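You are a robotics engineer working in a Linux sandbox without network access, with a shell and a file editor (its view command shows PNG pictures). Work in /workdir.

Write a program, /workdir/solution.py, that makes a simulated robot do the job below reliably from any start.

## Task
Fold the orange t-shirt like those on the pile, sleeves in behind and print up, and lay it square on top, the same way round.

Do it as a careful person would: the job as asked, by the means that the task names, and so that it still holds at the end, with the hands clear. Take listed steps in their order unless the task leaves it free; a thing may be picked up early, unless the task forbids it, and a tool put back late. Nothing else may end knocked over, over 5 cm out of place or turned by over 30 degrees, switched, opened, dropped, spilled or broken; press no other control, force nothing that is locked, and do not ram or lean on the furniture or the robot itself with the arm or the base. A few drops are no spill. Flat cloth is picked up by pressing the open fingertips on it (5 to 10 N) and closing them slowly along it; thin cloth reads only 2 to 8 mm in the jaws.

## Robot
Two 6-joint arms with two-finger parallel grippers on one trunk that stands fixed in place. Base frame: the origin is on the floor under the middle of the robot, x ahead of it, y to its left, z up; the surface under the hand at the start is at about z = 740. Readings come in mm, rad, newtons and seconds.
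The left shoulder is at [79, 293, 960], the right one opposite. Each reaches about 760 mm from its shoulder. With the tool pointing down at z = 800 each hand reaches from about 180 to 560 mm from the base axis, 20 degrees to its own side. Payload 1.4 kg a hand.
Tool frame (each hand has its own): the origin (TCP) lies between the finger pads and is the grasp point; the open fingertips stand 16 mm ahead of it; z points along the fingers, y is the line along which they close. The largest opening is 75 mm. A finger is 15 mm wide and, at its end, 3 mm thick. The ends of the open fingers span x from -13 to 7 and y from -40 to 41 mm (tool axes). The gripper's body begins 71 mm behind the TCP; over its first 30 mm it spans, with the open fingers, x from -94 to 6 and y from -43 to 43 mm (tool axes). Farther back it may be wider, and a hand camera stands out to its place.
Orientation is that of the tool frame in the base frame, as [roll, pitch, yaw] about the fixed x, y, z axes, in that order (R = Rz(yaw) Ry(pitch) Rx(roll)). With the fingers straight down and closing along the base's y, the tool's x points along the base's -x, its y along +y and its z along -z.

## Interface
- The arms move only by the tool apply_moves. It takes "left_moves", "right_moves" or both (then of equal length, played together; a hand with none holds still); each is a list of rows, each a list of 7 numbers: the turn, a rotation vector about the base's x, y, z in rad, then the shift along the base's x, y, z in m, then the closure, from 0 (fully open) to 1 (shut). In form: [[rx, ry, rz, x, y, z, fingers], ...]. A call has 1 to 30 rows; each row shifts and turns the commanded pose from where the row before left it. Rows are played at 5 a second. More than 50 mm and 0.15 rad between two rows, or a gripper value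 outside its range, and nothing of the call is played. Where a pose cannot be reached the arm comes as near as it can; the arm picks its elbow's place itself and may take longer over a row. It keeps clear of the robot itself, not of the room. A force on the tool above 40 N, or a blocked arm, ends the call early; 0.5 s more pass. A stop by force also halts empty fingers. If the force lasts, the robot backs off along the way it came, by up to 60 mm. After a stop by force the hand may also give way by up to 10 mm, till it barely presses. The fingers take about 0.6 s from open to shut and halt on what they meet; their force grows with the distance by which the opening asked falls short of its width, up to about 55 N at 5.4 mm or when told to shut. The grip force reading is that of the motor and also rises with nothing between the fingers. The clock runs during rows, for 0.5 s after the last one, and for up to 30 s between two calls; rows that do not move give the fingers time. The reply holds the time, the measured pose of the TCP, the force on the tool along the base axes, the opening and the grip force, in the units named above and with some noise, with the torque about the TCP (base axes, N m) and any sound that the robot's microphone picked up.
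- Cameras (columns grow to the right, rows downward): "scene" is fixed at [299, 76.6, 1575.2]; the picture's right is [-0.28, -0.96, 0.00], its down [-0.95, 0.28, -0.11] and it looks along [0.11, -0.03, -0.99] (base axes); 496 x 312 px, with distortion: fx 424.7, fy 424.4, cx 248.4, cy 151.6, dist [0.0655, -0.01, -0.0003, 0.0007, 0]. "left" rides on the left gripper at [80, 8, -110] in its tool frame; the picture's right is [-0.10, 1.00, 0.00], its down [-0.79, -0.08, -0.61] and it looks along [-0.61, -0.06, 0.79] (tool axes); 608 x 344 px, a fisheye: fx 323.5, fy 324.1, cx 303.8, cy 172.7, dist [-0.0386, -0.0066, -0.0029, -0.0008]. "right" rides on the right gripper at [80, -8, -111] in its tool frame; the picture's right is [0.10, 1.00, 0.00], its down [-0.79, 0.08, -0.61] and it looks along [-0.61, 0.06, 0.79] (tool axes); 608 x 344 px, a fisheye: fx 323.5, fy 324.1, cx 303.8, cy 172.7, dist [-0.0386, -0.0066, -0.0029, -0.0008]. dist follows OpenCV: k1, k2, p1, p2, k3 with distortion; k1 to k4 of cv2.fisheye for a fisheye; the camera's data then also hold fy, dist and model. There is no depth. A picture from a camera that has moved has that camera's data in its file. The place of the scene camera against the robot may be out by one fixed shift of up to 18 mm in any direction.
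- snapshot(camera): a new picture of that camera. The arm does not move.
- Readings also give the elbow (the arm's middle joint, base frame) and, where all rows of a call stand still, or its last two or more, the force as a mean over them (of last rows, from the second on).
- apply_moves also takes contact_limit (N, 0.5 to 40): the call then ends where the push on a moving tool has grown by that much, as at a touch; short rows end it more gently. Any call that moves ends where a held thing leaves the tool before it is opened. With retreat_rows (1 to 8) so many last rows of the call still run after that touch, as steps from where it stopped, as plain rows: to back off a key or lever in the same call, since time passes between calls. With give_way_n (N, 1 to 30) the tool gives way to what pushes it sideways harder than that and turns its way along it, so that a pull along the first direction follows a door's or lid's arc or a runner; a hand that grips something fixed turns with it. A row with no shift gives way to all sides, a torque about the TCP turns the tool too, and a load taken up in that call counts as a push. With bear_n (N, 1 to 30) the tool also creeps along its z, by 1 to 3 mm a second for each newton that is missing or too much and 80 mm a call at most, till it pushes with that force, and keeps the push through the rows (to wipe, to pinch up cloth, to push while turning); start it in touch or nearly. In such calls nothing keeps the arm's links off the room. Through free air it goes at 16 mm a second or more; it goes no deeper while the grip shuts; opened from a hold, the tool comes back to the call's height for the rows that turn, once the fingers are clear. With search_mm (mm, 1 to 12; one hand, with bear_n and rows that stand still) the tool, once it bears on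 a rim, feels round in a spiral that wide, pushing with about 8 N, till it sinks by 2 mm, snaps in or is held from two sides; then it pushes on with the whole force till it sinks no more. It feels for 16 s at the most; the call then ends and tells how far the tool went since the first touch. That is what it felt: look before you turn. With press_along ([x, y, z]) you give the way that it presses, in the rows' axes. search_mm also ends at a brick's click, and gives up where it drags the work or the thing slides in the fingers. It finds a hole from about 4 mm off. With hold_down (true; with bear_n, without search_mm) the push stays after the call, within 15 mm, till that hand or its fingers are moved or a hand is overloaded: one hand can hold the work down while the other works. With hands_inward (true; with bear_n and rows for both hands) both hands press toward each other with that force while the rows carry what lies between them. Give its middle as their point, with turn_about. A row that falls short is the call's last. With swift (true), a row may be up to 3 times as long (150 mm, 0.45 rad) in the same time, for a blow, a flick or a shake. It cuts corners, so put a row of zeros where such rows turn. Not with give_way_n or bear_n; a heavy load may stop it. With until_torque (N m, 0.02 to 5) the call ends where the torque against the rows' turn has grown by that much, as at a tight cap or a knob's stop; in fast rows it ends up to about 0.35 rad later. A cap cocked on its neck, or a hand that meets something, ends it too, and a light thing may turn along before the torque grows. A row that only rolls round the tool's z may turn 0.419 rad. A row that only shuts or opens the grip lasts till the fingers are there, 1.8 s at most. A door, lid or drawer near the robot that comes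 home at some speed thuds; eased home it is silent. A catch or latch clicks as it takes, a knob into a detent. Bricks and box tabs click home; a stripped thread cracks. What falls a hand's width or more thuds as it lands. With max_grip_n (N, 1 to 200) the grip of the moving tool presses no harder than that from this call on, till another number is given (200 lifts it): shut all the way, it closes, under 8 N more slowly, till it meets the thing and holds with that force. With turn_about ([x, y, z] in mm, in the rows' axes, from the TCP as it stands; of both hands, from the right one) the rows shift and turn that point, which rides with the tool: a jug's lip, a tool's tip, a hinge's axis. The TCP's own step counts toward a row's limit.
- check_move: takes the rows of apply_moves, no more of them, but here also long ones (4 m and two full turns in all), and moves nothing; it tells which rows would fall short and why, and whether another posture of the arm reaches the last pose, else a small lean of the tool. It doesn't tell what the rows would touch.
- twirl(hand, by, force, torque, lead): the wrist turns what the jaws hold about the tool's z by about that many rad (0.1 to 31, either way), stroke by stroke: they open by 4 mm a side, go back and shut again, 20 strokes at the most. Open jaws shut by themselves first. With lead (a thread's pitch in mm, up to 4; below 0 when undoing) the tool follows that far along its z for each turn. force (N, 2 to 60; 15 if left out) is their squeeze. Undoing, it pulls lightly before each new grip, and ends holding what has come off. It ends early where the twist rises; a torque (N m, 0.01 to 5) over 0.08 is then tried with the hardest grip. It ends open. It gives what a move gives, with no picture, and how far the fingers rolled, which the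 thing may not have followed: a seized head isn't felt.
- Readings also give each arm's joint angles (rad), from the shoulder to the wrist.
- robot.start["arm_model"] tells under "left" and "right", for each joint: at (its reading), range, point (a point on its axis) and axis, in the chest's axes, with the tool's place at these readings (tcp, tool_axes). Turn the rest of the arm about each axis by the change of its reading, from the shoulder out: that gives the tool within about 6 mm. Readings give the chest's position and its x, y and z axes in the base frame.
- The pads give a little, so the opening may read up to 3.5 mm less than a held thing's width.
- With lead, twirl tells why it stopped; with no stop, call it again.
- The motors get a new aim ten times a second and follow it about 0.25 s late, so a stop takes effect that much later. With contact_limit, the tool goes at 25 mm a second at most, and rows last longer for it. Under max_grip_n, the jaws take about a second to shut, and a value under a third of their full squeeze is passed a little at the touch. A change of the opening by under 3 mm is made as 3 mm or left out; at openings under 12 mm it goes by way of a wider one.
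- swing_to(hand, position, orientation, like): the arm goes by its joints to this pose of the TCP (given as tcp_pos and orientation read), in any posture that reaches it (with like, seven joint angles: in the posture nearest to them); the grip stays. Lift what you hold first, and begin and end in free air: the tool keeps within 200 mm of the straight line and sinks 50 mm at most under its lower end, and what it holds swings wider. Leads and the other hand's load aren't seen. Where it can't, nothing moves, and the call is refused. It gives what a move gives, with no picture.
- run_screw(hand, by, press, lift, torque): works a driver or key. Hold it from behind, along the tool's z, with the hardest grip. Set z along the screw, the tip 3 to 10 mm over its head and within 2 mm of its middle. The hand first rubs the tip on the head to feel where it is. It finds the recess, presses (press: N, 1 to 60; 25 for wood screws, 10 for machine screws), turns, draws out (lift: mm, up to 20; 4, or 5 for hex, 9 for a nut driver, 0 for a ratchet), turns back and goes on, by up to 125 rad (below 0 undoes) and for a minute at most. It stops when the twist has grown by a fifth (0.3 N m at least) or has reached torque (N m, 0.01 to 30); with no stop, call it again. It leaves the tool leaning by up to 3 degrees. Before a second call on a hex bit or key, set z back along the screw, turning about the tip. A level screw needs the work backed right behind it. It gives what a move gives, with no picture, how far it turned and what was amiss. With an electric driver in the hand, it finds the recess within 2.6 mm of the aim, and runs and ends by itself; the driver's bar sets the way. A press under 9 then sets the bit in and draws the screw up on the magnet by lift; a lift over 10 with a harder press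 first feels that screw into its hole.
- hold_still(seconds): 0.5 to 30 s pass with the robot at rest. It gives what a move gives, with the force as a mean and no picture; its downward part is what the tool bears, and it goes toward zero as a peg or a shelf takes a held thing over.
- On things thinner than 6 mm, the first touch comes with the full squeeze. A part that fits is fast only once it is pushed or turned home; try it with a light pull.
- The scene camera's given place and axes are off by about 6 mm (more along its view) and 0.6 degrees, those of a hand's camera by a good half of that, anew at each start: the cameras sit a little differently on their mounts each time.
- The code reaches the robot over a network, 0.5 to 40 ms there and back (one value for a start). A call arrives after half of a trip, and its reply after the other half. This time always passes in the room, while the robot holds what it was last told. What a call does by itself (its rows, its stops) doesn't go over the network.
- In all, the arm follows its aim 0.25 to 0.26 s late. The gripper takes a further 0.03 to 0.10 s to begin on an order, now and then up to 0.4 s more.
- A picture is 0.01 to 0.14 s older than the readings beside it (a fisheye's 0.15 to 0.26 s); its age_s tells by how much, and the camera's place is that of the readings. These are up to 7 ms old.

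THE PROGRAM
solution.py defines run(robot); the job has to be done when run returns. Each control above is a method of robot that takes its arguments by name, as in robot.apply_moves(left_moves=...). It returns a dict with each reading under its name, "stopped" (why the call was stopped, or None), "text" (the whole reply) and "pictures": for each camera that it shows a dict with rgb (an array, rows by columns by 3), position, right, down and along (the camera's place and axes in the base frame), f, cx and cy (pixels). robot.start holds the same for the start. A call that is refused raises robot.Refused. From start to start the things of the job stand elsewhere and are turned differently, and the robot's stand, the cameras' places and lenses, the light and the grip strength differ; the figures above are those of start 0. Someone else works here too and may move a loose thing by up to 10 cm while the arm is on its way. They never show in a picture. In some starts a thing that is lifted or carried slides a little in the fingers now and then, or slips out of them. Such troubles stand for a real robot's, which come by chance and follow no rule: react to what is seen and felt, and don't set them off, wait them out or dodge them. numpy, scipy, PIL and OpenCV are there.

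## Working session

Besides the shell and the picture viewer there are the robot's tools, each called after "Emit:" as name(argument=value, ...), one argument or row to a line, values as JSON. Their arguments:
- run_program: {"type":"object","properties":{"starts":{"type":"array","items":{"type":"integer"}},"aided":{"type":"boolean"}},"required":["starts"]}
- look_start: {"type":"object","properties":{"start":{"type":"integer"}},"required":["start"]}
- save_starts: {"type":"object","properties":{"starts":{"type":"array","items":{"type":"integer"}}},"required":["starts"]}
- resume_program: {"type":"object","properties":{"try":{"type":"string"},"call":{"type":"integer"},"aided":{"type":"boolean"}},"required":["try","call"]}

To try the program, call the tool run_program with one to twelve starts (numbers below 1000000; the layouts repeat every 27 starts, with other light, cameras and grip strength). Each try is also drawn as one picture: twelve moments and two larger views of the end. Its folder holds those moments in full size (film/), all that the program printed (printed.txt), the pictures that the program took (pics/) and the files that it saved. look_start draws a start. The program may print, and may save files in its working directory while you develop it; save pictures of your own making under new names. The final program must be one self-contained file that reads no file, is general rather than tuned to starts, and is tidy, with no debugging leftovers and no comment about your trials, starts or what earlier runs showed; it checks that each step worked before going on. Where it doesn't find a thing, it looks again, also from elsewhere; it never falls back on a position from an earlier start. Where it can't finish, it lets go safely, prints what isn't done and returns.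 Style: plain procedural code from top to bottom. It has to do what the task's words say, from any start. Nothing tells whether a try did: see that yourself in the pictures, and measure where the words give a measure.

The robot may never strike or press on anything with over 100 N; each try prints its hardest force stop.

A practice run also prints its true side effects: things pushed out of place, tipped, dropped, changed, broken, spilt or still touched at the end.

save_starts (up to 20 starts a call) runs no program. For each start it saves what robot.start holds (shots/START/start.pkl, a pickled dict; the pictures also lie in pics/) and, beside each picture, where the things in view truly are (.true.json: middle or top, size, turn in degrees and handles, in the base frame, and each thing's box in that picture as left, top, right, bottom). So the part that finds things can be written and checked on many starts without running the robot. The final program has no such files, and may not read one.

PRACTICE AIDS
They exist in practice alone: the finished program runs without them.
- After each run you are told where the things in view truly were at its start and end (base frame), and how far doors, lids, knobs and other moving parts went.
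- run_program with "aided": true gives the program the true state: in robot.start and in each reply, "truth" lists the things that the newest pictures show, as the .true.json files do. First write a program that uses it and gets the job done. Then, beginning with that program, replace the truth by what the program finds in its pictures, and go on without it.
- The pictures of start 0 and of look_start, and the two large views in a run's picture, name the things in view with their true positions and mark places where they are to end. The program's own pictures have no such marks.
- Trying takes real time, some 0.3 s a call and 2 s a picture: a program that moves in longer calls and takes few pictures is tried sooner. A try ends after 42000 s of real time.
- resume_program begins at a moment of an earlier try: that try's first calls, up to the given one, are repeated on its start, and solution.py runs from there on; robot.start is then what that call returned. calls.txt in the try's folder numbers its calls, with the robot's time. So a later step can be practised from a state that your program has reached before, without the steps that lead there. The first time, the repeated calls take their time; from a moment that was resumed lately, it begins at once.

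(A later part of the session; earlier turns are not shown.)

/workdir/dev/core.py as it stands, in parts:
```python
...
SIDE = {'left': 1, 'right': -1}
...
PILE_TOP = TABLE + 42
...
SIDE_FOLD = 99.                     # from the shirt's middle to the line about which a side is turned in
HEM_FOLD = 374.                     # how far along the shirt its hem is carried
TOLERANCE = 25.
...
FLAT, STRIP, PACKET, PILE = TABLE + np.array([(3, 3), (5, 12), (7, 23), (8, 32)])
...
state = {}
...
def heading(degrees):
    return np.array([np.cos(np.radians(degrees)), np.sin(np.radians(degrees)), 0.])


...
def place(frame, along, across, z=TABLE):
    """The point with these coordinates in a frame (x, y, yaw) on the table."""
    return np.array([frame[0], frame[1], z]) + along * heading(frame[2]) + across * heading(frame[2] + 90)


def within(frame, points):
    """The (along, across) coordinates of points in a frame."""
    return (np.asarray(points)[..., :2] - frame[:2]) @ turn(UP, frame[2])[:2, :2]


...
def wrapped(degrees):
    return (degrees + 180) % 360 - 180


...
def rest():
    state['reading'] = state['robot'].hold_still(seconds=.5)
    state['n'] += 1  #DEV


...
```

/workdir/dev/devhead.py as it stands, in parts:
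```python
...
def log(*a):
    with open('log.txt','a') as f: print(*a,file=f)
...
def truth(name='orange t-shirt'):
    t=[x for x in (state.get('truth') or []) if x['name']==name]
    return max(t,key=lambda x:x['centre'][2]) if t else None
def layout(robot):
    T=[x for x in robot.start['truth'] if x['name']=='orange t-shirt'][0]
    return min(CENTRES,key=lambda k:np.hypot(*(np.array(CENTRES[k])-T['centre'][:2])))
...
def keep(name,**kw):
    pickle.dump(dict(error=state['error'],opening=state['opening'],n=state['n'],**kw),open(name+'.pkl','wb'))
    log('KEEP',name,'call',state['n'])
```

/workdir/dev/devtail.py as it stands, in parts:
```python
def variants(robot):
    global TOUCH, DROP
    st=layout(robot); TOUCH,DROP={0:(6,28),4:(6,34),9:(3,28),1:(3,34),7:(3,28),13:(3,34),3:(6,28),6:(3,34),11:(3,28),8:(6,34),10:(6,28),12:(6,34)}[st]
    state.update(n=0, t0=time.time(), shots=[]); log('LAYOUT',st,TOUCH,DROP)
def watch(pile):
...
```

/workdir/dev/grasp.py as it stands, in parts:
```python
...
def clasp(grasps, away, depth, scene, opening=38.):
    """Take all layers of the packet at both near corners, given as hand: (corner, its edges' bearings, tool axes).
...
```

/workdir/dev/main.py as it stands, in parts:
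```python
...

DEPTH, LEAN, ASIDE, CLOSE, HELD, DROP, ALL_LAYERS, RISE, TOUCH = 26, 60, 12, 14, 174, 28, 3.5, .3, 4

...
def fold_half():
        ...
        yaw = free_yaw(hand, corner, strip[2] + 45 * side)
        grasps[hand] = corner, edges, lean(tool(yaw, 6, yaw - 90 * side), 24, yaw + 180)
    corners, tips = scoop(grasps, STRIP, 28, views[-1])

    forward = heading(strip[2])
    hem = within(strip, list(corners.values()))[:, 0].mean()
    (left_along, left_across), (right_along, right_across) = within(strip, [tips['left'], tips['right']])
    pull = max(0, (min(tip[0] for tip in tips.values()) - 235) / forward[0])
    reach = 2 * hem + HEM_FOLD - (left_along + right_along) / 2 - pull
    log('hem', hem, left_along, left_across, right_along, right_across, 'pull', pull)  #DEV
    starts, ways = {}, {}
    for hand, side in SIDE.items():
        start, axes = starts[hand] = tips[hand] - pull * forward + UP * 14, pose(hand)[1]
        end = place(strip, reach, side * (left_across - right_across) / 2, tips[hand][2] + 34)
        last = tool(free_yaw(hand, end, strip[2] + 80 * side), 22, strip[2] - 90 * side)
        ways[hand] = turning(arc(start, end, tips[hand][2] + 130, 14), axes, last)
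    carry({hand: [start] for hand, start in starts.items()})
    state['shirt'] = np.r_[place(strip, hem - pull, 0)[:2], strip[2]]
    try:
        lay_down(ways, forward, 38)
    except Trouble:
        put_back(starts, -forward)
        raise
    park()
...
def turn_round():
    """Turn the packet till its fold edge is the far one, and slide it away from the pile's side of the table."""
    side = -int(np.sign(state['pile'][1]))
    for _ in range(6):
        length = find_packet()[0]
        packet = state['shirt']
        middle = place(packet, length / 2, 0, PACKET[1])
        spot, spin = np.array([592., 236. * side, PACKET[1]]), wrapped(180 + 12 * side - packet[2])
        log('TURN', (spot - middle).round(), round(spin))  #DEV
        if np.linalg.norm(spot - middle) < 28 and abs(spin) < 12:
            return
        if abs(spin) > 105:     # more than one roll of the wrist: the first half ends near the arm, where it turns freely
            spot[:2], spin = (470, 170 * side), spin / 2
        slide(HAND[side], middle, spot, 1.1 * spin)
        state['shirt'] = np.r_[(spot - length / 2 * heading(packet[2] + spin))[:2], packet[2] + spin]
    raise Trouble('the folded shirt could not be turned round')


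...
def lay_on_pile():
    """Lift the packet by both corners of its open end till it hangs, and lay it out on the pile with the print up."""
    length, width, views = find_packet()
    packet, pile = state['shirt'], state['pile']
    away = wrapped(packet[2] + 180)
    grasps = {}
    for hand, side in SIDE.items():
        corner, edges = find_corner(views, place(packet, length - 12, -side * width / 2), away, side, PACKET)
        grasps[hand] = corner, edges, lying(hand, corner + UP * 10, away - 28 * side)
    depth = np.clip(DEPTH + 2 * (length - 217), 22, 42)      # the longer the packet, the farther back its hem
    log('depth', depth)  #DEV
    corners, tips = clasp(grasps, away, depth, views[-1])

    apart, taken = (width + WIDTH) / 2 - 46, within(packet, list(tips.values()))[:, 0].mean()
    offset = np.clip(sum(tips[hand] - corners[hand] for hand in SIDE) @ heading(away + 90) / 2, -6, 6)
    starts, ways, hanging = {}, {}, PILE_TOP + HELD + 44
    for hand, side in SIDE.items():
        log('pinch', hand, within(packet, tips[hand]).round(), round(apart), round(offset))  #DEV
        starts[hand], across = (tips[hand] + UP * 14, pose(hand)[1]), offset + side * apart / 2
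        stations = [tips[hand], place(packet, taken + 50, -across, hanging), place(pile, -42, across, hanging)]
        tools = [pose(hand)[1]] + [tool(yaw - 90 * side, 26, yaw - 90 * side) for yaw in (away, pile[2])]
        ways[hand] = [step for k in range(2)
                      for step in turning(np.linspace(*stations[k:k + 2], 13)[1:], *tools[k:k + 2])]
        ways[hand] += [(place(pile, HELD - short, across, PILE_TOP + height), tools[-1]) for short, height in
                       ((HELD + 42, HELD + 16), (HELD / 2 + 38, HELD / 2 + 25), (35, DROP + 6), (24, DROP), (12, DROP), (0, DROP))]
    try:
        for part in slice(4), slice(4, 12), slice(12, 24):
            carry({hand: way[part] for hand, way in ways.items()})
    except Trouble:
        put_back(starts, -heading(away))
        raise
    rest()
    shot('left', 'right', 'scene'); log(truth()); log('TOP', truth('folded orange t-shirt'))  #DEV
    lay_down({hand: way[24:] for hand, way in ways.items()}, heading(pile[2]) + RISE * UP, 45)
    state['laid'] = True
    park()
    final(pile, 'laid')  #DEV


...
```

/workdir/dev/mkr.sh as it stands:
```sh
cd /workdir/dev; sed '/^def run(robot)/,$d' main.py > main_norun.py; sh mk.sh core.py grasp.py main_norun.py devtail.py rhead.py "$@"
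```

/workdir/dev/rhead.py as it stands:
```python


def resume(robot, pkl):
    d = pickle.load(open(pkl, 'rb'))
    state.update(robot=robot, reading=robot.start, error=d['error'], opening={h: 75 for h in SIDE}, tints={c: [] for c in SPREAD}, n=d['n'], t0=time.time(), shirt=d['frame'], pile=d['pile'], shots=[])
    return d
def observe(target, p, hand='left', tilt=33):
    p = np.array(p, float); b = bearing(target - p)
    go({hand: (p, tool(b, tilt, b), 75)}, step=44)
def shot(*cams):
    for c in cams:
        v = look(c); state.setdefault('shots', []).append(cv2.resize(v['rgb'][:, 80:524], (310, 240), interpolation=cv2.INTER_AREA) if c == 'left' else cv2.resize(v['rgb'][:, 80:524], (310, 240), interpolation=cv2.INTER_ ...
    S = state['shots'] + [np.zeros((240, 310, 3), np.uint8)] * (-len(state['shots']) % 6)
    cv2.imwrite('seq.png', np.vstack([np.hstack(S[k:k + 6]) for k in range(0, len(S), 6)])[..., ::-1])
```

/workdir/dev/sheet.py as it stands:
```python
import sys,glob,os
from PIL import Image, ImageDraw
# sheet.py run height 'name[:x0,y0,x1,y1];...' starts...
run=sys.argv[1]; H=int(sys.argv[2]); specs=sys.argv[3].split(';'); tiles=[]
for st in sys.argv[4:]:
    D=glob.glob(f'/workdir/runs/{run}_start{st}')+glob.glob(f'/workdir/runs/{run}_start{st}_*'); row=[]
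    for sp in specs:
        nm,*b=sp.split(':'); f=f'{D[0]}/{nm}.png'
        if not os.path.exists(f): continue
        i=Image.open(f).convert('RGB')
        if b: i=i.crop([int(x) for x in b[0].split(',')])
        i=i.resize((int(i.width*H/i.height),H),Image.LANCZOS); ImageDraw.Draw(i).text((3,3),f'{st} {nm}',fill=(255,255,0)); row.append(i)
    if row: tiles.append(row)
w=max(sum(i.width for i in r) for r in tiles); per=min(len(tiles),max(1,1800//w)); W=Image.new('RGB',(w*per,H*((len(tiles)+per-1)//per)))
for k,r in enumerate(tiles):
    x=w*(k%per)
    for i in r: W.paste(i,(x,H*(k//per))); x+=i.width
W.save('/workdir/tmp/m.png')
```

View /workdir/tmp/m.png

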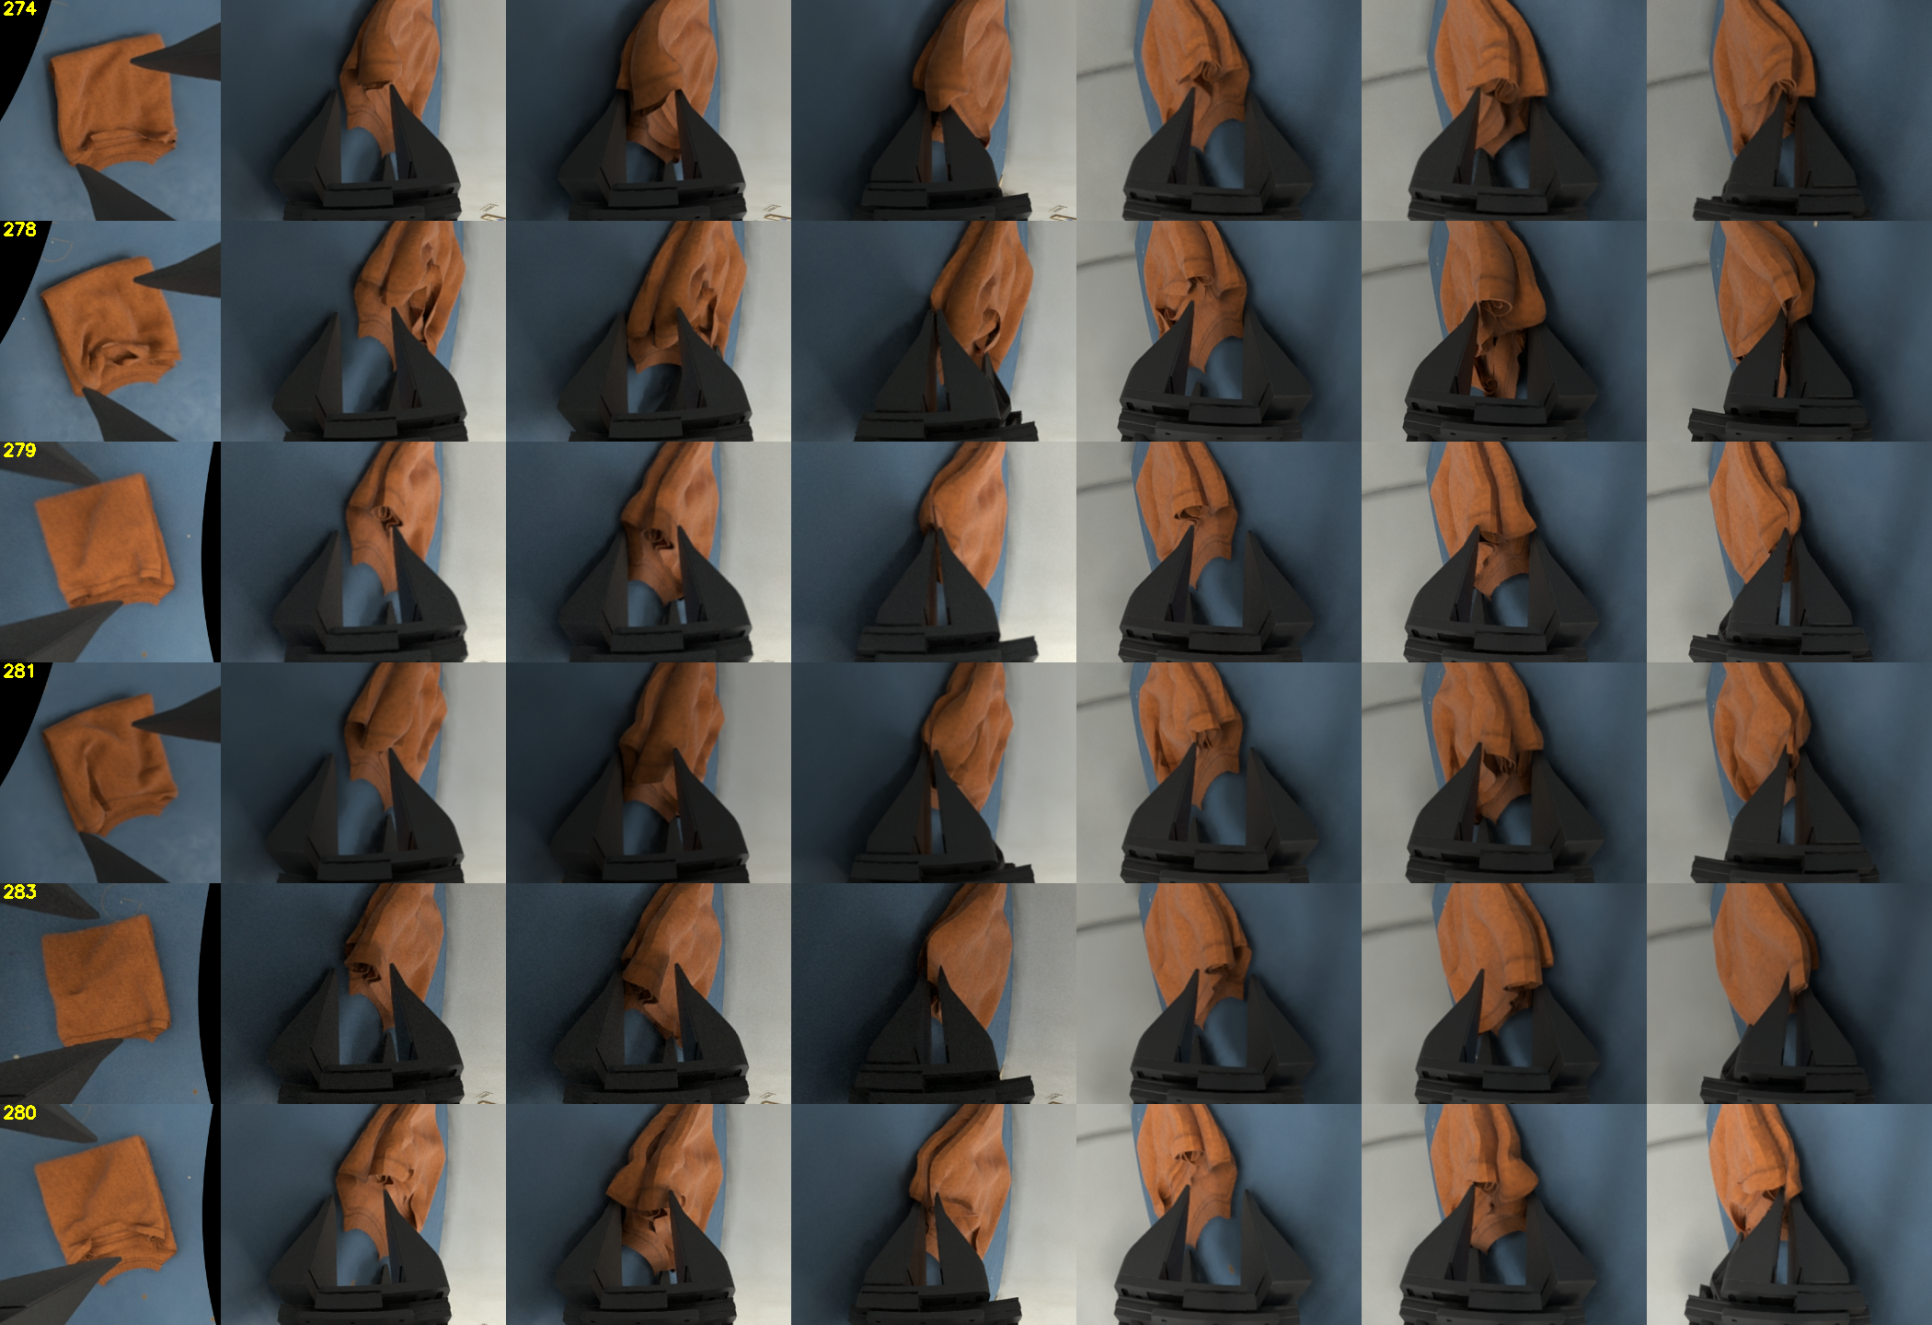

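```bash
cd /workdir/runs; ls -d 0[23]* | wc -l; grep -l 'left the tool\|slipped' */log.txt | tr '\n' ' '; echo; grep -H 'left the tool' 03*/log.txt | cut -c1-220; grep -B3 -A6 'left the tool' 038_start270/log.txt | cut -c1-250; cat 038_start270/printed.txt; grep -c 'moved' 0*/log.txt | grep -v ':0'
```

```text
85
026_start162/log.txt 026_start173/log.txt 038_start270/log.txt 
038_start270/log.txt:   !! stopped in row 11 (right hand): the held thing left the tool; the commanded pose is now the measured one
   held right 17 1.8
 c41 scoop t=41/131 |r [ 631 -225  742] e=[ -9  -1 -25] re=2 tilt=26 op=1.8
 c42 lay_down t=45/228 |r [622   0 811] e=[ 2  2 19] re=0 tilt=42 op=0.0
   !! stopped in row 11 (right hand): the held thing left the tool; the commanded pose is now the measured one
 c43 let_go t=46/233 |l [281 436 933] e=[0 0 0] re=0 tilt=0 op=75.0 |r [621  -1 811] e=[-1  0  0] re=0 tilt=41 op=30.1
 c44 park t=50/240 |l [280 439 933] e=[ 0 -1  3] re=1 tilt=0 op=75.0 |r [ 280 -436  932] e=[0 4 2] re=1 tilt=1 op=75.0
 c45 park t=51/243 |r [ 280 -441  930] e=[ 0 -1  0] re=0 tilt=0 op=75.0
{'name': 'orange t-shirt', 'centre': [527.0, 16.0, 744.0], 'corners': [[285.0, 144.0, 742.0], [311.0, -154.0, 754.0], [723.0, -97.0, 748.0], [623.0, 258.0, 742.0]], 'top_z': 761.0, 'own_corners': [[306.0, -133.0, 755.0], [285.0, 144.0, 742.0], [623.0
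STEP folding in the left side
refit [291.7 -21.9   4.9]
While folding a side: a move was stopped (stopped in row 11 (right hand): the held thing left the tool; the commanded pose is now the measured one)
The shirt lies folded on the pile.
```

```bash
cd /workdir/runs; for d in 037_* 038_*; do echo -n "$d "; sed -n '/STEP folding in the right/,/STEP folding the shirt in half/p' $d/log.txt | grep '  held' | awk '{printf "%s %s %s | ",$2,$3,$4}'; grep -m1 MEASURE $d/log.txt; done; grep -B3 -A2 'left the tool\|slipped' 026_start162/log.txt 026_start173/log.txt | cut -c1-240; sed -n '/STEP folding in the right/,/STEP folding in the left/p' 038_start270/log.txt 038_start271/log.txt | cut -c1-160
```

```text
037_start243 right 16 2.0 | left 16 2.0 | MEASURE [299.9 -18.6   5.5] 424 185
037_start244 right 17 0.0 | right 14 1.6 | left 14 2.3 | MEASURE [229.3 -22.9   1.2] 425 197
037_start246 right 15 2.2 | left 14 1.7 | MEASURE [246.3 -15.5  -7. ] 427 185
037_start247 right 19 2.1 | left 10 2.3 | MEASURE [210.8  67.8  -1. ] 425 199
037_start249 right 15 1.8 | left 17 2.2 | MEASURE [247.1   7.2   7.5] 429 177
037_start250 right 17 2.0 | left 13 1.7 | MEASURE [297.5  51.5  -6.4] 424 179
037_start251 right 14 2.2 | left 14 1.9 | MEASURE [218.9  81.5  -9.1] 424 188
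037_start252 right 12 1.7 | left 16 2.3 | MEASURE [274.  -65.4  17.9] 427 189
037_start253 right 15 2.1 | left 16 2.0 | MEASURE [295.3 -60.8  17.3] 425 194
037_start254 right 17 2.3 | left 10 1.8 | MEASURE [237.2 170.6 -10. ] 424 185
037_start255 right 16 2.0 | left 8 1.7 | MEASURE [275.6  83.3 -10.1] 423 186
037_start256 right 11 1.6 | left 18 2.2 | MEASURE [ 216.  -179.3   12.8] 425 186
038_start270 right 17 1.8 | left 17 1.8 | MEASURE [299.2 -39.    6.3] 424 214
038_start271 right 13 2.5 | left 16 2.2 | MEASURE [223.2 -25.7   2.2] 428 188
038_start273 right 13 2.3 | left 16 2.3 | MEASURE [248.1 -19.2  -7.1] 428 185
038_start274 right 16 2.0 | left 10 2.3 | MEASURE [209.   63.8  -2. ] 425 194
038_start276 right 17 1.3 | left 16 2.2 | MEASURE [260.1  15.9   5.7] 427 190
038_start277 right 15 2.2 | left 14 1.7 | MEASURE [299.7  40.5  -5.2] 426 182
038_start278 right 17 2.3 | left 14 1.5 | MEASURE [216.1  67.1  -8.2] 424 186
038_start279 right 12 1.8 | left 16 2.0 | MEASURE [276.4 -61.1  16.6] 425 187
038_start280 right 13 1.8 | left 16 2.2 | MEASURE [294.6 -56.6  16.5] 427 187
038_start281 right 17 2.3 | left 10 1.7 | MEASURE [222.6 171.  -10.4] 425 189
038_start282 right 13 2.6 | left 10 1.6 | MEASURE [275.3  90.5 -11.3] 425 189
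038_start283 right 6 1.8 | left 17 2.3 | MEASURE [ 225.8 -186.2   14.4] 422 184
026_start162/log.txt-pinch left 218 -76
026_start162/log.txt-pinch right 213 80
026_start162/log.txt- c206 lay_on_pile t=241/2555 |l [ 455  205 1028] e=[ 4 -3 -2] re=0 tilt=26 op=0.0 |r [ 446   52 1024] e=[ 4  4 -1] re=1 tilt=34 op=0.0
026_start162/log.txt:TROUBLE the cloth slipped out of the fingers
026_start162/log.txt- c207 let_go t=243/2559 |l [ 455  205 1028] e=[0 0 0] re=0 tilt=26 op=30.1 |r [ 447   53 1028] e=[2 1 4] re=1 tilt=35 op=30.1
026_start162/log.txt- c208 park t=247/2569 |l [281 441 938] e=[1 1 8] re=2 tilt=1 op=75.1 |r [ 280 -439  936] e=[0 1 6] re=1 tilt=1 op=72.5
--
026_start173/log.txt-pinch left 214 -79
026_start173/log.txt-pinch right 212 74
026_start173/log.txt- c232 lay_on_pile t=272/2720 |l [ 434  224 1025] e=[ 5 -1 -1] re=1 tilt=26 op=0.0 |r [ 445   75 1024] e=[ 1  6 -1] re=1 tilt=36 op=0.0
026_start173/log.txt:TROUBLE the cloth slipped out of the fingers
026_start173/log.txt- c233 let_go t=274/2723 |l [ 434  224 1025] e=[0 0 0] re=0 tilt=26 op=30.0 |r [ 446   76 1027] e=[1 1 3] re=1 tilt=37 op=30.0
026_start173/log.txt- c234 park t=278/2733 |l [281 439 940] e=[ 1 -1 10] re=2 tilt=1 op=75.0 |r [ 281 -441  939] e=[ 1 -1  9] re=2 tilt=1 op=75.0
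STEP folding in the right side
refit [291.4 -21.4   5. ]
 c33 scoop t=34/81 |r [ 638 -246  826] e=[ 2 -3  1] re=1 tilt=28 op=45.1
 c34 scoop t=35/82 |r [ 634 -242  784] e=[-2  1 -6] re=1 tilt=26 op=45.1
 c35 scoop t=36/83 |r [ 637 -242  776] e=[1 1 2] re=0 tilt=27 op=45.1
   offset right 1.0667844697366444
   offset right 5.1514348342607263e-14
 c38 scoop t=37/87 |r [ 639 -244  761] e=[3 0 9] re=1 tilt=28 op=45.1
 c39 scoop t=38/95 |r [ 639 -243  744] e=[ -1   1 -16] re=0 tilt=27 op=45.1
 c40 scoop t=40/117 |r [ 639 -224  741] e=[ 3 -3 -3] re=1 tilt=28 op=1.8
   held right 17 1.8
 c41 scoop t=41/131 |r [ 631 -225  742] e=[ -9  -1 -25] re=2 tilt=26 op=1.8
 c42 lay_down t=45/228 |r [622   0 811] e=[ 2  2 19] re=0 tilt=42 op=0.0
   !! stopped in row 11 (right hand): the held thing left the tool; the commanded pose is now the measured one
 c43 let_go t=46/233 |l [281 436 933] e=[0 0 0] re=0 tilt=0 op=75.0 |r [621  -1 811] e=[-1  0  0] re=0 tilt=41 op=30.1
 c44 park t=50/240 |l [280 439 933] e=[ 0 -1  3] re=1 tilt=0 op=75.0 |r [ 280 -436  932] e=[0 4 2] re=1 tilt=1 op=75.0
 c45 park t=51/243 |r [ 280 -441  930] e=[ 0 -1  0] re=0 tilt=0 op=75.0
{'name': 'orange t-shirt', 'centre': [527.0, 16.0, 744.0], 'corners': [[285.0, 144.0, 742.0], [311.0, -154.0, 754.0], [723.0, -97.0, 748.0], [623.0, 258.0, 742.
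STEP folding in the left side
STEP folding in the right side
refit [218.6 -22.1   1.3]
 c36 scoop t=35/79 |r [ 546 -269  825] e=[-2 -4  0] re=1 tilt=10 op=45.1
 c37 scoop t=36/80 |r [ 548 -267  789] e=[ 0 -2 -1] re=1 tilt=8 op=45.1
 c38 scoop t=36/81 |r [ 549 -264  776] e=[1 1 2] re=1 tilt=8 op=45.1
   offset right -1.4366222910932032
   offset right 1.8207657603852567e-14
 c41 scoop t=37/84 |r [ 552 -263  755] e=[4 1 3] re=1 tilt=8 op=45.1
 c42 scoop t=39/99 |r [ 553 -263  748] e=[ 1  0 -6] re=0 tilt=9 op=45.1
 c43 scoop t=40/126 |r [ 553 -248  747] e=[ 0 -7 -1] re=0 tilt=9 op=2.5
   held right 13 2.5
 c44 scoop t=41/143 |r [ 546 -245  750] e=[ -7   4 -24] re=1 tilt=7 op=2.5
 c45 lay_down t=44/216 |r [547 -21 807] e=[0 3 9] re=1 tilt=25 op=2.2
 c46 lay_down t=45/240 |r [551  24 777] e=[4 3 6] re=1 tilt=32 op=2.2
 c47 lay_down t=47/265 |r [544  64 766] e=[-2 -2 -6] re=1 tilt=36 op=28.3
 c48 lay_down t=48/267 |r [544  62 832] e=[ -2   2 -15] re=1 tilt=38 op=28.3
 c49 park t=51/272 |r [ 281 -439  940] e=[ 1  1 10] re=1 tilt=1 op=75.0
{'name': 'orange t-shirt', 'centre': [456.0, 12.0, 744.0], 'corners': [[224.0, 147.0, 742.0], [230.0, -115.0, 758.0], [649.0, -108.0, 745.0], [569.0, 235.0, 742
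STEP folding in the left side
```

```bash
cd /workdir/dev; python3 sheet.py 038 300 'step1;strip:0,0,760,640' 270 271 273 274 276 277 278 280 281 282
```

```text
(no output)
```

View /workdir/tmp/m.png

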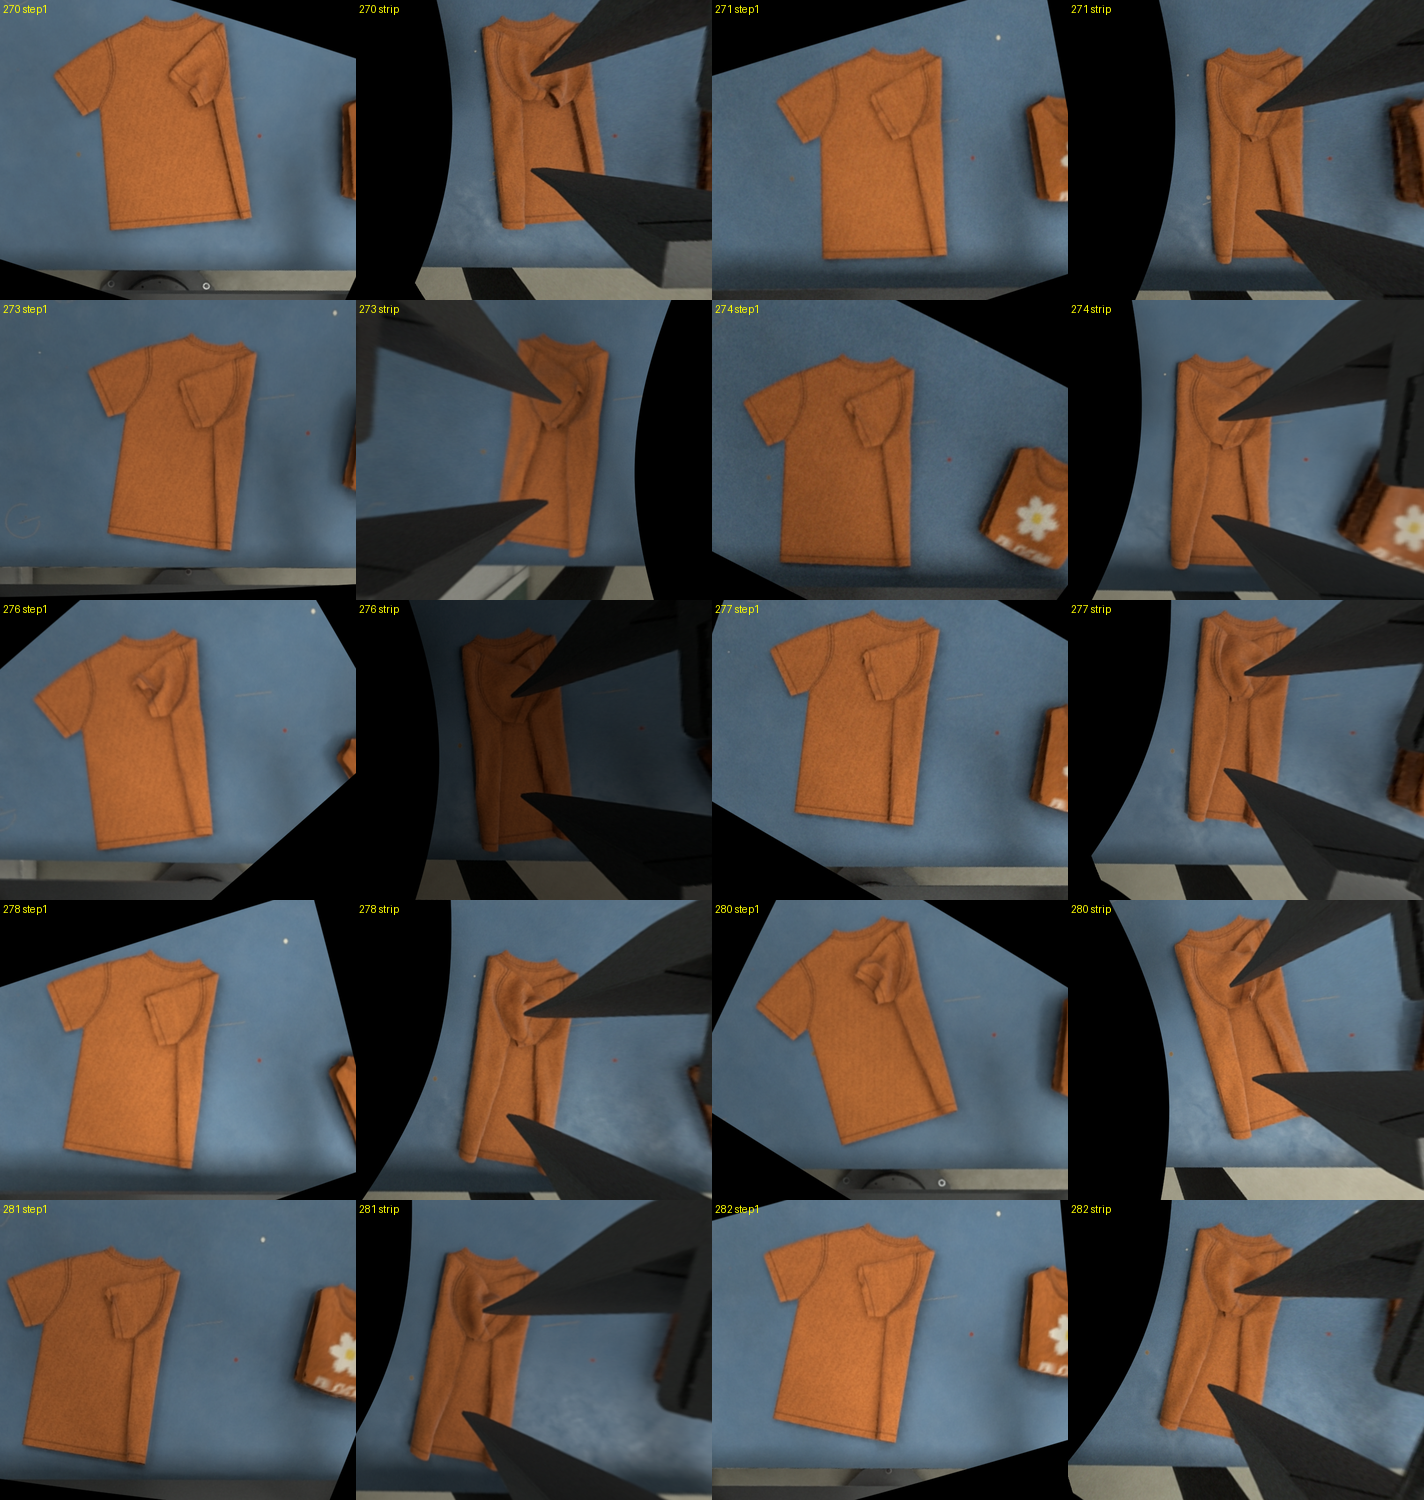

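```bash
cd /workdir/dev; mkdir -p old38; cp core.py grasp.py main.py devtail.py old38/; python3 - <<'E'
s=open('core.py').read()
s=s.replace("HEM_FOLD = 374. ","HEM_FOLD = 363. ")
open('core.py','w').write(s)
s=open('main.py').read()
s=s.replace("DEPTH, LEAN, ASIDE, CLOSE, HELD, DROP, ALL_LAYERS, RISE, TOUCH = 26, 60, 12, 14, 174, 28, 3.5, .3, 4","DEPTH, LEAN, ASIDE, CLOSE, HELD, DROP, ALL_LAYERS, RISE, TOUCH, MID = 42, 60, 12, 14, 174, 28, 3.5, .3, 6, 38")
s=s.replace("""    reach = 2 * hem + HEM_FOLD - (left_along + right_along) / 2 - pull
""","""    drawn = max(0, pull - 14)       # the cloth stretches out before its far end follows
    reach = 2 * hem + HEM_FOLD - (left_along + right_along) / 2 - drawn
""")
s=s.replace("np.array([592., 236. * side, PACKET[1]]), wrapped(180 + 12 * side - packet[2])","np.array([606., 238. * side, PACKET[1]]), wrapped(180 + 9 * side - packet[2])")
s=s.replace("""    depth = np.clip(DEPTH + 2 * (length - 217), 22, 42)      # the longer the packet, the farther back its hem
    log('depth', depth)  #DEV
    corners, tips = clasp(grasps, away, depth, views[-1])
""","""    corners, tips = clasp(grasps, away, DEPTH, views[-1])
""")
s=s.replace("""    starts, ways, hanging = {}, {}, PILE_TOP + HELD + 44
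    for hand, side in SIDE.items():
        log('pinch', hand, within(packet, tips[hand]).round(), round(apart), round(offset))  #DEV
""","""    starts, ways = {}, {}
    for hand, side in SIDE.items():
        held = HELD - .7 * ((tips[hand] - corners[hand]) @ heading(away) - 60)      # from the pinch to the fold edge
        hanging = PILE_TOP + held + 44
        log('pinch', hand, within(packet, tips[hand]).round(), round(apart), round(offset), round(held))  #DEV
""")
s=s.replace("place(packet, taken + 50, -across, hanging)","place(packet, taken + 60, -across, hanging)")
s=s.replace("""        ways[hand] += [(place(pile, HELD - short, across, PILE_TOP + height), tools[-1]) for short, height in
                       ((HELD + 42, HELD + 16), (HELD / 2 + 38, HELD / 2 + 25), (35, DROP + 6), (24, DROP), (12, DROP), (0, DROP))]
""","""        ways[hand] += [(place(pile, held - short, across, PILE_TOP + height), tools[-1]) for short, height in
                       ((held + 42, held + 16), (held / 2 + MID, held / 2 + 25), (35, DROP + 6), (24, DROP), (12, DROP), (0, DROP))]
""")
s=s.replace("""    rest()
    shot('left', 'right', 'scene'); log(truth()); log('TOP', truth('folded orange t-shirt'))  #DEV
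""","""    rest()
    shot('left', 'right', 'scene'); log(truth()); log('TOP', truth('folded orange t-shirt'))  #DEV
    keep('hang', frame=packet, pile=pile, home=state['home'], ways=ways)  #DEV
""")
open('main.py','w').write(s)
s=open('devtail.py').read()
s=s.replace("global TOUCH, DROP","global MID")
import re
s=re.sub(r"st=layout\(robot\); TOUCH,DROP=.*\n","st=layout(robot); MID={0:38,4:12,9:38,1:12,7:12,13:38,3:38,6:12,11:12,8:38,10:38,12:12}[st]\n",s)
s=s.replace("log('LAYOUT',st,TOUCH,DROP)","log('LAYOUT',st,MID)")
open('devtail.py','w').write(s)
E
sh mk.sh core.py grasp.py main.py devtail.py rhead.py; cat dry.py | head -80; time python3 dry.py 0 1 4 9 11 13 2>&1 | tail -20; grep -c '??' /workdir/tmp/dry/log.txt; grep '??' /workdir/tmp/dry/log.txt | head -20
```

```text
from fake import *
open('log.txt','w')
for st in map(int,sys.argv[1:]):
    R=Fake(st); R.Refused=KeyError; d=pickle.load(open(f'/workdir/runs/009_start{st}/survey.pkl','rb')); frame=d['frame']; S.log('=====',st); S.state.clear()
    pile=pickle.load(open(f'/workdir/runs/011_start{st}/half.pkl','rb'))['pile']
    S.layout=lambda r:st; S.match_outline=lambda v,o,g,*a,**k:frame if k.get('spin') else g
    S.fit_outline=lambda v,o,f,*a,**k:(f,1.); S.find_pile=lambda:S.state.setdefault('pile',pile)
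    S.find_print=lambda v,near,*a:S.state['pile']; S.final=lambda *a:0; S.shot=lambda *a:0; S.plan_picture=lambda *a,**k:0
    S.run(R)
The shirt lies folded on the pile.
The shirt lies folded on the pile.
The shirt lies folded on the pile.
The shirt lies folded on the pile.
The shirt lies folded on the pile.
The shirt lies folded on the pile.
14
   ?? limit left [196. -55. 836.] q6 84 span 352
   ?? limit left [189. -96. 828.] q6 90 span 372
   ?? limit left [189. -96. 794.] q6 90 span 365
   ?? limit left [189. -96. 778.] q6 90 span 363
   ?? limit left [189. -96. 752.] q6 90 span 361
   ?? limit left [189. -96. 752.] q6 90 span 361
   ?? limit left [189. -96. 752.] q6 90 span 361
   ?? limit left [189. -96. 752.] q6 90 span 361
   ?? limit left [189. -96. 752.] q6 90 span 361
   ?? limit left [189. -96. 752.] q6 90 span 361
   ?? limit left [ 192. -100.  745.] q6 90 span 365
   ?? limit left [ 194. -103.  745.] q6 90 span 369
   ?? limit left [ 196. -107.  745.] q6 90 span 374
   ?? limit left [ 199. -110.  745.] q6 90 span 378
real	0m27.051s
user	0m26.796s
sys	0m0.407s
```

```bash
cd /workdir/dev; sed -n '/===== 9/,/===== 11/p' /workdir/tmp/dry/log.txt | sed -n '/STEP turning/,$p' | grep -v 'offset\|None\|creep' | cut -c1-170 | grep 'slide\|clasp\|lay_\|pinch\|fetch\|TURN'; sed -n '/===== 1$/,/===== 4/p' /workdir/tmp/dry/log.txt | grep 'slide' | cut -c1-170
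```

```text
TURN [ 48. 210.   0.] 172
 c80 slide t=84/3 |l [558  28 833] e=[0 0 0] re=0 tilt=25 op=75
 c81 slide t=85/3 |l [558  28 769] e=[0 0 0] re=0 tilt=22 op=75
 c82 slide t=87/3 |l [558  28 745] e=[  0   0 -24] re=0 tilt=22 op=75
 c83 slide t=89/3 |l [519  91 745] e=[0 0 0] re=0 tilt=8 op=75
 c84 slide t=91/3 |l [480 154 745] e=[0 0 0] re=0 tilt=0 op=75
 c85 slide t=92/3 |l [470 170 745] e=[0 0 0] re=0 tilt=0 op=75
 c86 slide t=93/3 |l [470 170 757] e=[0 0 0] re=0 tilt=0 op=75
 c87 slide t=94/3 |l [422 185 867] e=[0 0 0] re=0 tilt=0 op=75
TURN [136.  68.   0.] 86
 c93 slide t=102/3 |l [470 170 833] e=[0 0 0] re=0 tilt=0 op=75
 c94 slide t=103/3 |l [470 170 769] e=[0 0 0] re=0 tilt=0 op=75
 c95 slide t=105/3 |l [470 170 745] e=[  0   0 -24] re=0 tilt=0 op=75
 c96 slide t=107/3 |l [530 200 745] e=[0 0 0] re=0 tilt=1 op=75
 c97 slide t=109/3 |l [591 230 745] e=[0 0 0] re=0 tilt=15 op=75
 c98 slide t=110/4 |l [606 238 745] e=[0 0 0] re=0 tilt=18 op=75
 c99 slide t=111/4 |l [606 238 757] e=[0 0 0] re=0 tilt=18 op=75
 c100 slide t=112/4 |l [556 244 867] e=[0 0 0] re=0 tilt=18 op=75
TURN [0. 0. 0.] 0
fetch -5 [ 426.3 -420.2   17.4] [  37.6  403.1 -106.2   -9. ]
 c123 clasp t=146/4 |l [470 306 861] e=[-13   9   5] re=9 tilt=58 op=40 |r [499 120 857] e=[ -9 -23   1] re=14 tilt=62 op=40
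 c124 clasp t=147/4 |l [483 298 856] e=[0 0 0] re=0 tilt=60 op=38 |r [507 143 856] e=[0 0 0] re=0 tilt=60 op=38
 c125 clasp t=148/4 |l [483 298 820] e=[0 0 0] re=0 tilt=60 op=38 |r [507 143 820] e=[0 0 0] re=0 tilt=60 op=38
 c126 clasp t=148/4 |l [483 298 804] e=[0 0 0] re=0 tilt=60 op=38 |r [507 143 804] e=[0 0 0] re=0 tilt=60 op=38
 c130 clasp t=150/4 |l [483 298 772] e=[0 0 0] re=0 tilt=60 op=38 |r [507 143 772] e=[0 0 0] re=0 tilt=60 op=38
 c131 clasp t=151/4 |l [483 298 745] e=[  0   0 -27] re=0 tilt=60 op=38 |r [507 143 745] e=[  0   0 -27] re=0 tilt=60 op=38
 c136 clasp t=157/4 |l [543 312 745] e=[0 0 0] re=0 tilt=60 op=3 |r [569 149 745] e=[0 0 0] re=0 tilt=60 op=3
 c137 clasp t=158/4 |l [541 309 757] e=[0 0 0] re=0 tilt=60 op=38 |r [566 150 757] e=[0 0 0] re=0 tilt=60 op=38
 c138 clasp t=160/4 |l [541 309 745] e=[  0   0 -12] re=0 tilt=60 op=38 |r [566 150 745] e=[  0   0 -12] re=0 tilt=60 op=38
 c140 clasp t=163/4 |l [556 305 745] e=[0 0 0] re=0 tilt=60 op=3 |r [579 159 745] e=[0 0 0] re=0 tilt=60 op=3
 c141 clasp t=164/4 |l [554 302 757] e=[0 0 0] re=0 tilt=60 op=38 |r [576 161 757] e=[0 0 0] re=0 tilt=60 op=38
 c142 clasp t=166/4 |l [554 302 745] e=[  0   0 -12] re=0 tilt=60 op=38 |r [576 161 745] e=[  0   0 -12] re=0 tilt=60 op=38
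 c144 clasp t=168/4 |l [569 298 745] e=[0 0 0] re=0 tilt=60 op=3 |r [590 169 745] e=[0 0 0] re=0 tilt=60 op=3
pinch left [141. -66.] 143 0 163
pinch right [141.  66.] 143 0 163
 c145 lay_on_pile t=169/4 |l [549 297 826] e=[0 0 0] re=0 tilt=43 op=3 |r [570 164 826] e=[0 0 0] re=0 tilt=47 op=3
 c146 lay_on_pile t=172/5 |l [509 295 989] e=[0 0 0] re=0 tilt=28 op=3 |r [531 154 989] e=[0 0 0] re=0 tilt=55 op=3
 c147 lay_on_pile t=175/5 |l [260 -11 989] e=[0 0 0] re=0 tilt=26 op=3 |r [ 237 -152  989] e=[0 0 0] re=0 tilt=26 op=3
 c149 lay_down t=177/5 |l [439 -39 810] e=[0 0 0] re=0 tilt=26 op=3 |r [ 416 -181  810] e=[0 0 0] re=0 tilt=26 op=3
 c150 lay_down t=178/5 |l [462 -43 810] e=[0 0 0] re=0 tilt=26 op=3 |r [ 440 -184  810] e=[0 0 0] re=0 tilt=26 op=3
 c151 lay_down t=179/5 |l [507 -50 823] e=[0 0 0] re=0 tilt=31 op=28 |r [ 484 -192  824] e=[0 0 0] re=0 tilt=26 op=28
 c152 lay_down t=180/5 |l [502 -49 897] e=[0 0 0] re=0 tilt=33 op=28 |r [ 479 -191  897] e=[0 0 0] re=0 tilt=26 op=28
 c80 slide t=86/2 |l [546 -13 833] e=[0 0 0] re=0 tilt=27 op=75
 c81 slide t=87/2 |l [546 -13 769] e=[0 0 0] re=0 tilt=25 op=75
 c82 slide t=88/2 |l [546 -13 745] e=[  0   0 -24] re=0 tilt=25 op=75
 c83 slide t=90/3 |l [512  69 745] e=[0 0 0] re=0 tilt=8 op=75
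 c84 slide t=92/3 |l [478 150 745] e=[0 0 0] re=0 tilt=0 op=75
 c85 slide t=93/3 |l [470 170 745] e=[0 0 0] re=0 tilt=0 op=75
 c86 slide t=94/3 |l [470 170 757] e=[0 0 0] re=0 tilt=0 op=75
 c87 slide t=96/3 |l [422 185 867] e=[0 0 0] re=0 tilt=0 op=75
 c93 slide t=104/3 |l [470 170 833] e=[0 0 0] re=0 tilt=0 op=75
 c94 slide t=105/3 |l [470 170 769] e=[0 0 0] re=0 tilt=0 op=75
 c95 slide t=106/3 |l [470 170 745] e=[  0   0 -24] re=0 tilt=0 op=75
 c96 slide t=109/3 |l [530 200 745] e=[0 0 0] re=0 tilt=0 op=75
 c97 slide t=111/3 |l [591 230 745] e=[0 0 0] re=0 tilt=15 op=75
 c98 slide t=112/3 |l [606 238 745] e=[0 0 0] re=0 tilt=18 op=75
 c99 slide t=112/3 |l [606 238 757] e=[0 0 0] re=0 tilt=18 op=75
 c100 slide t=114/3 |l [556 244 867] e=[0 0 0] re=0 tilt=18 op=75
```

```bash
cd /workdir/dev; python3 sheet.py 038 280 'packet:50,50,350,350;halfway:50,50,350,350;turned:50,50,350,350' 270 271 274 278 281 282 279 280 283 277
```

```text
(no output)
```

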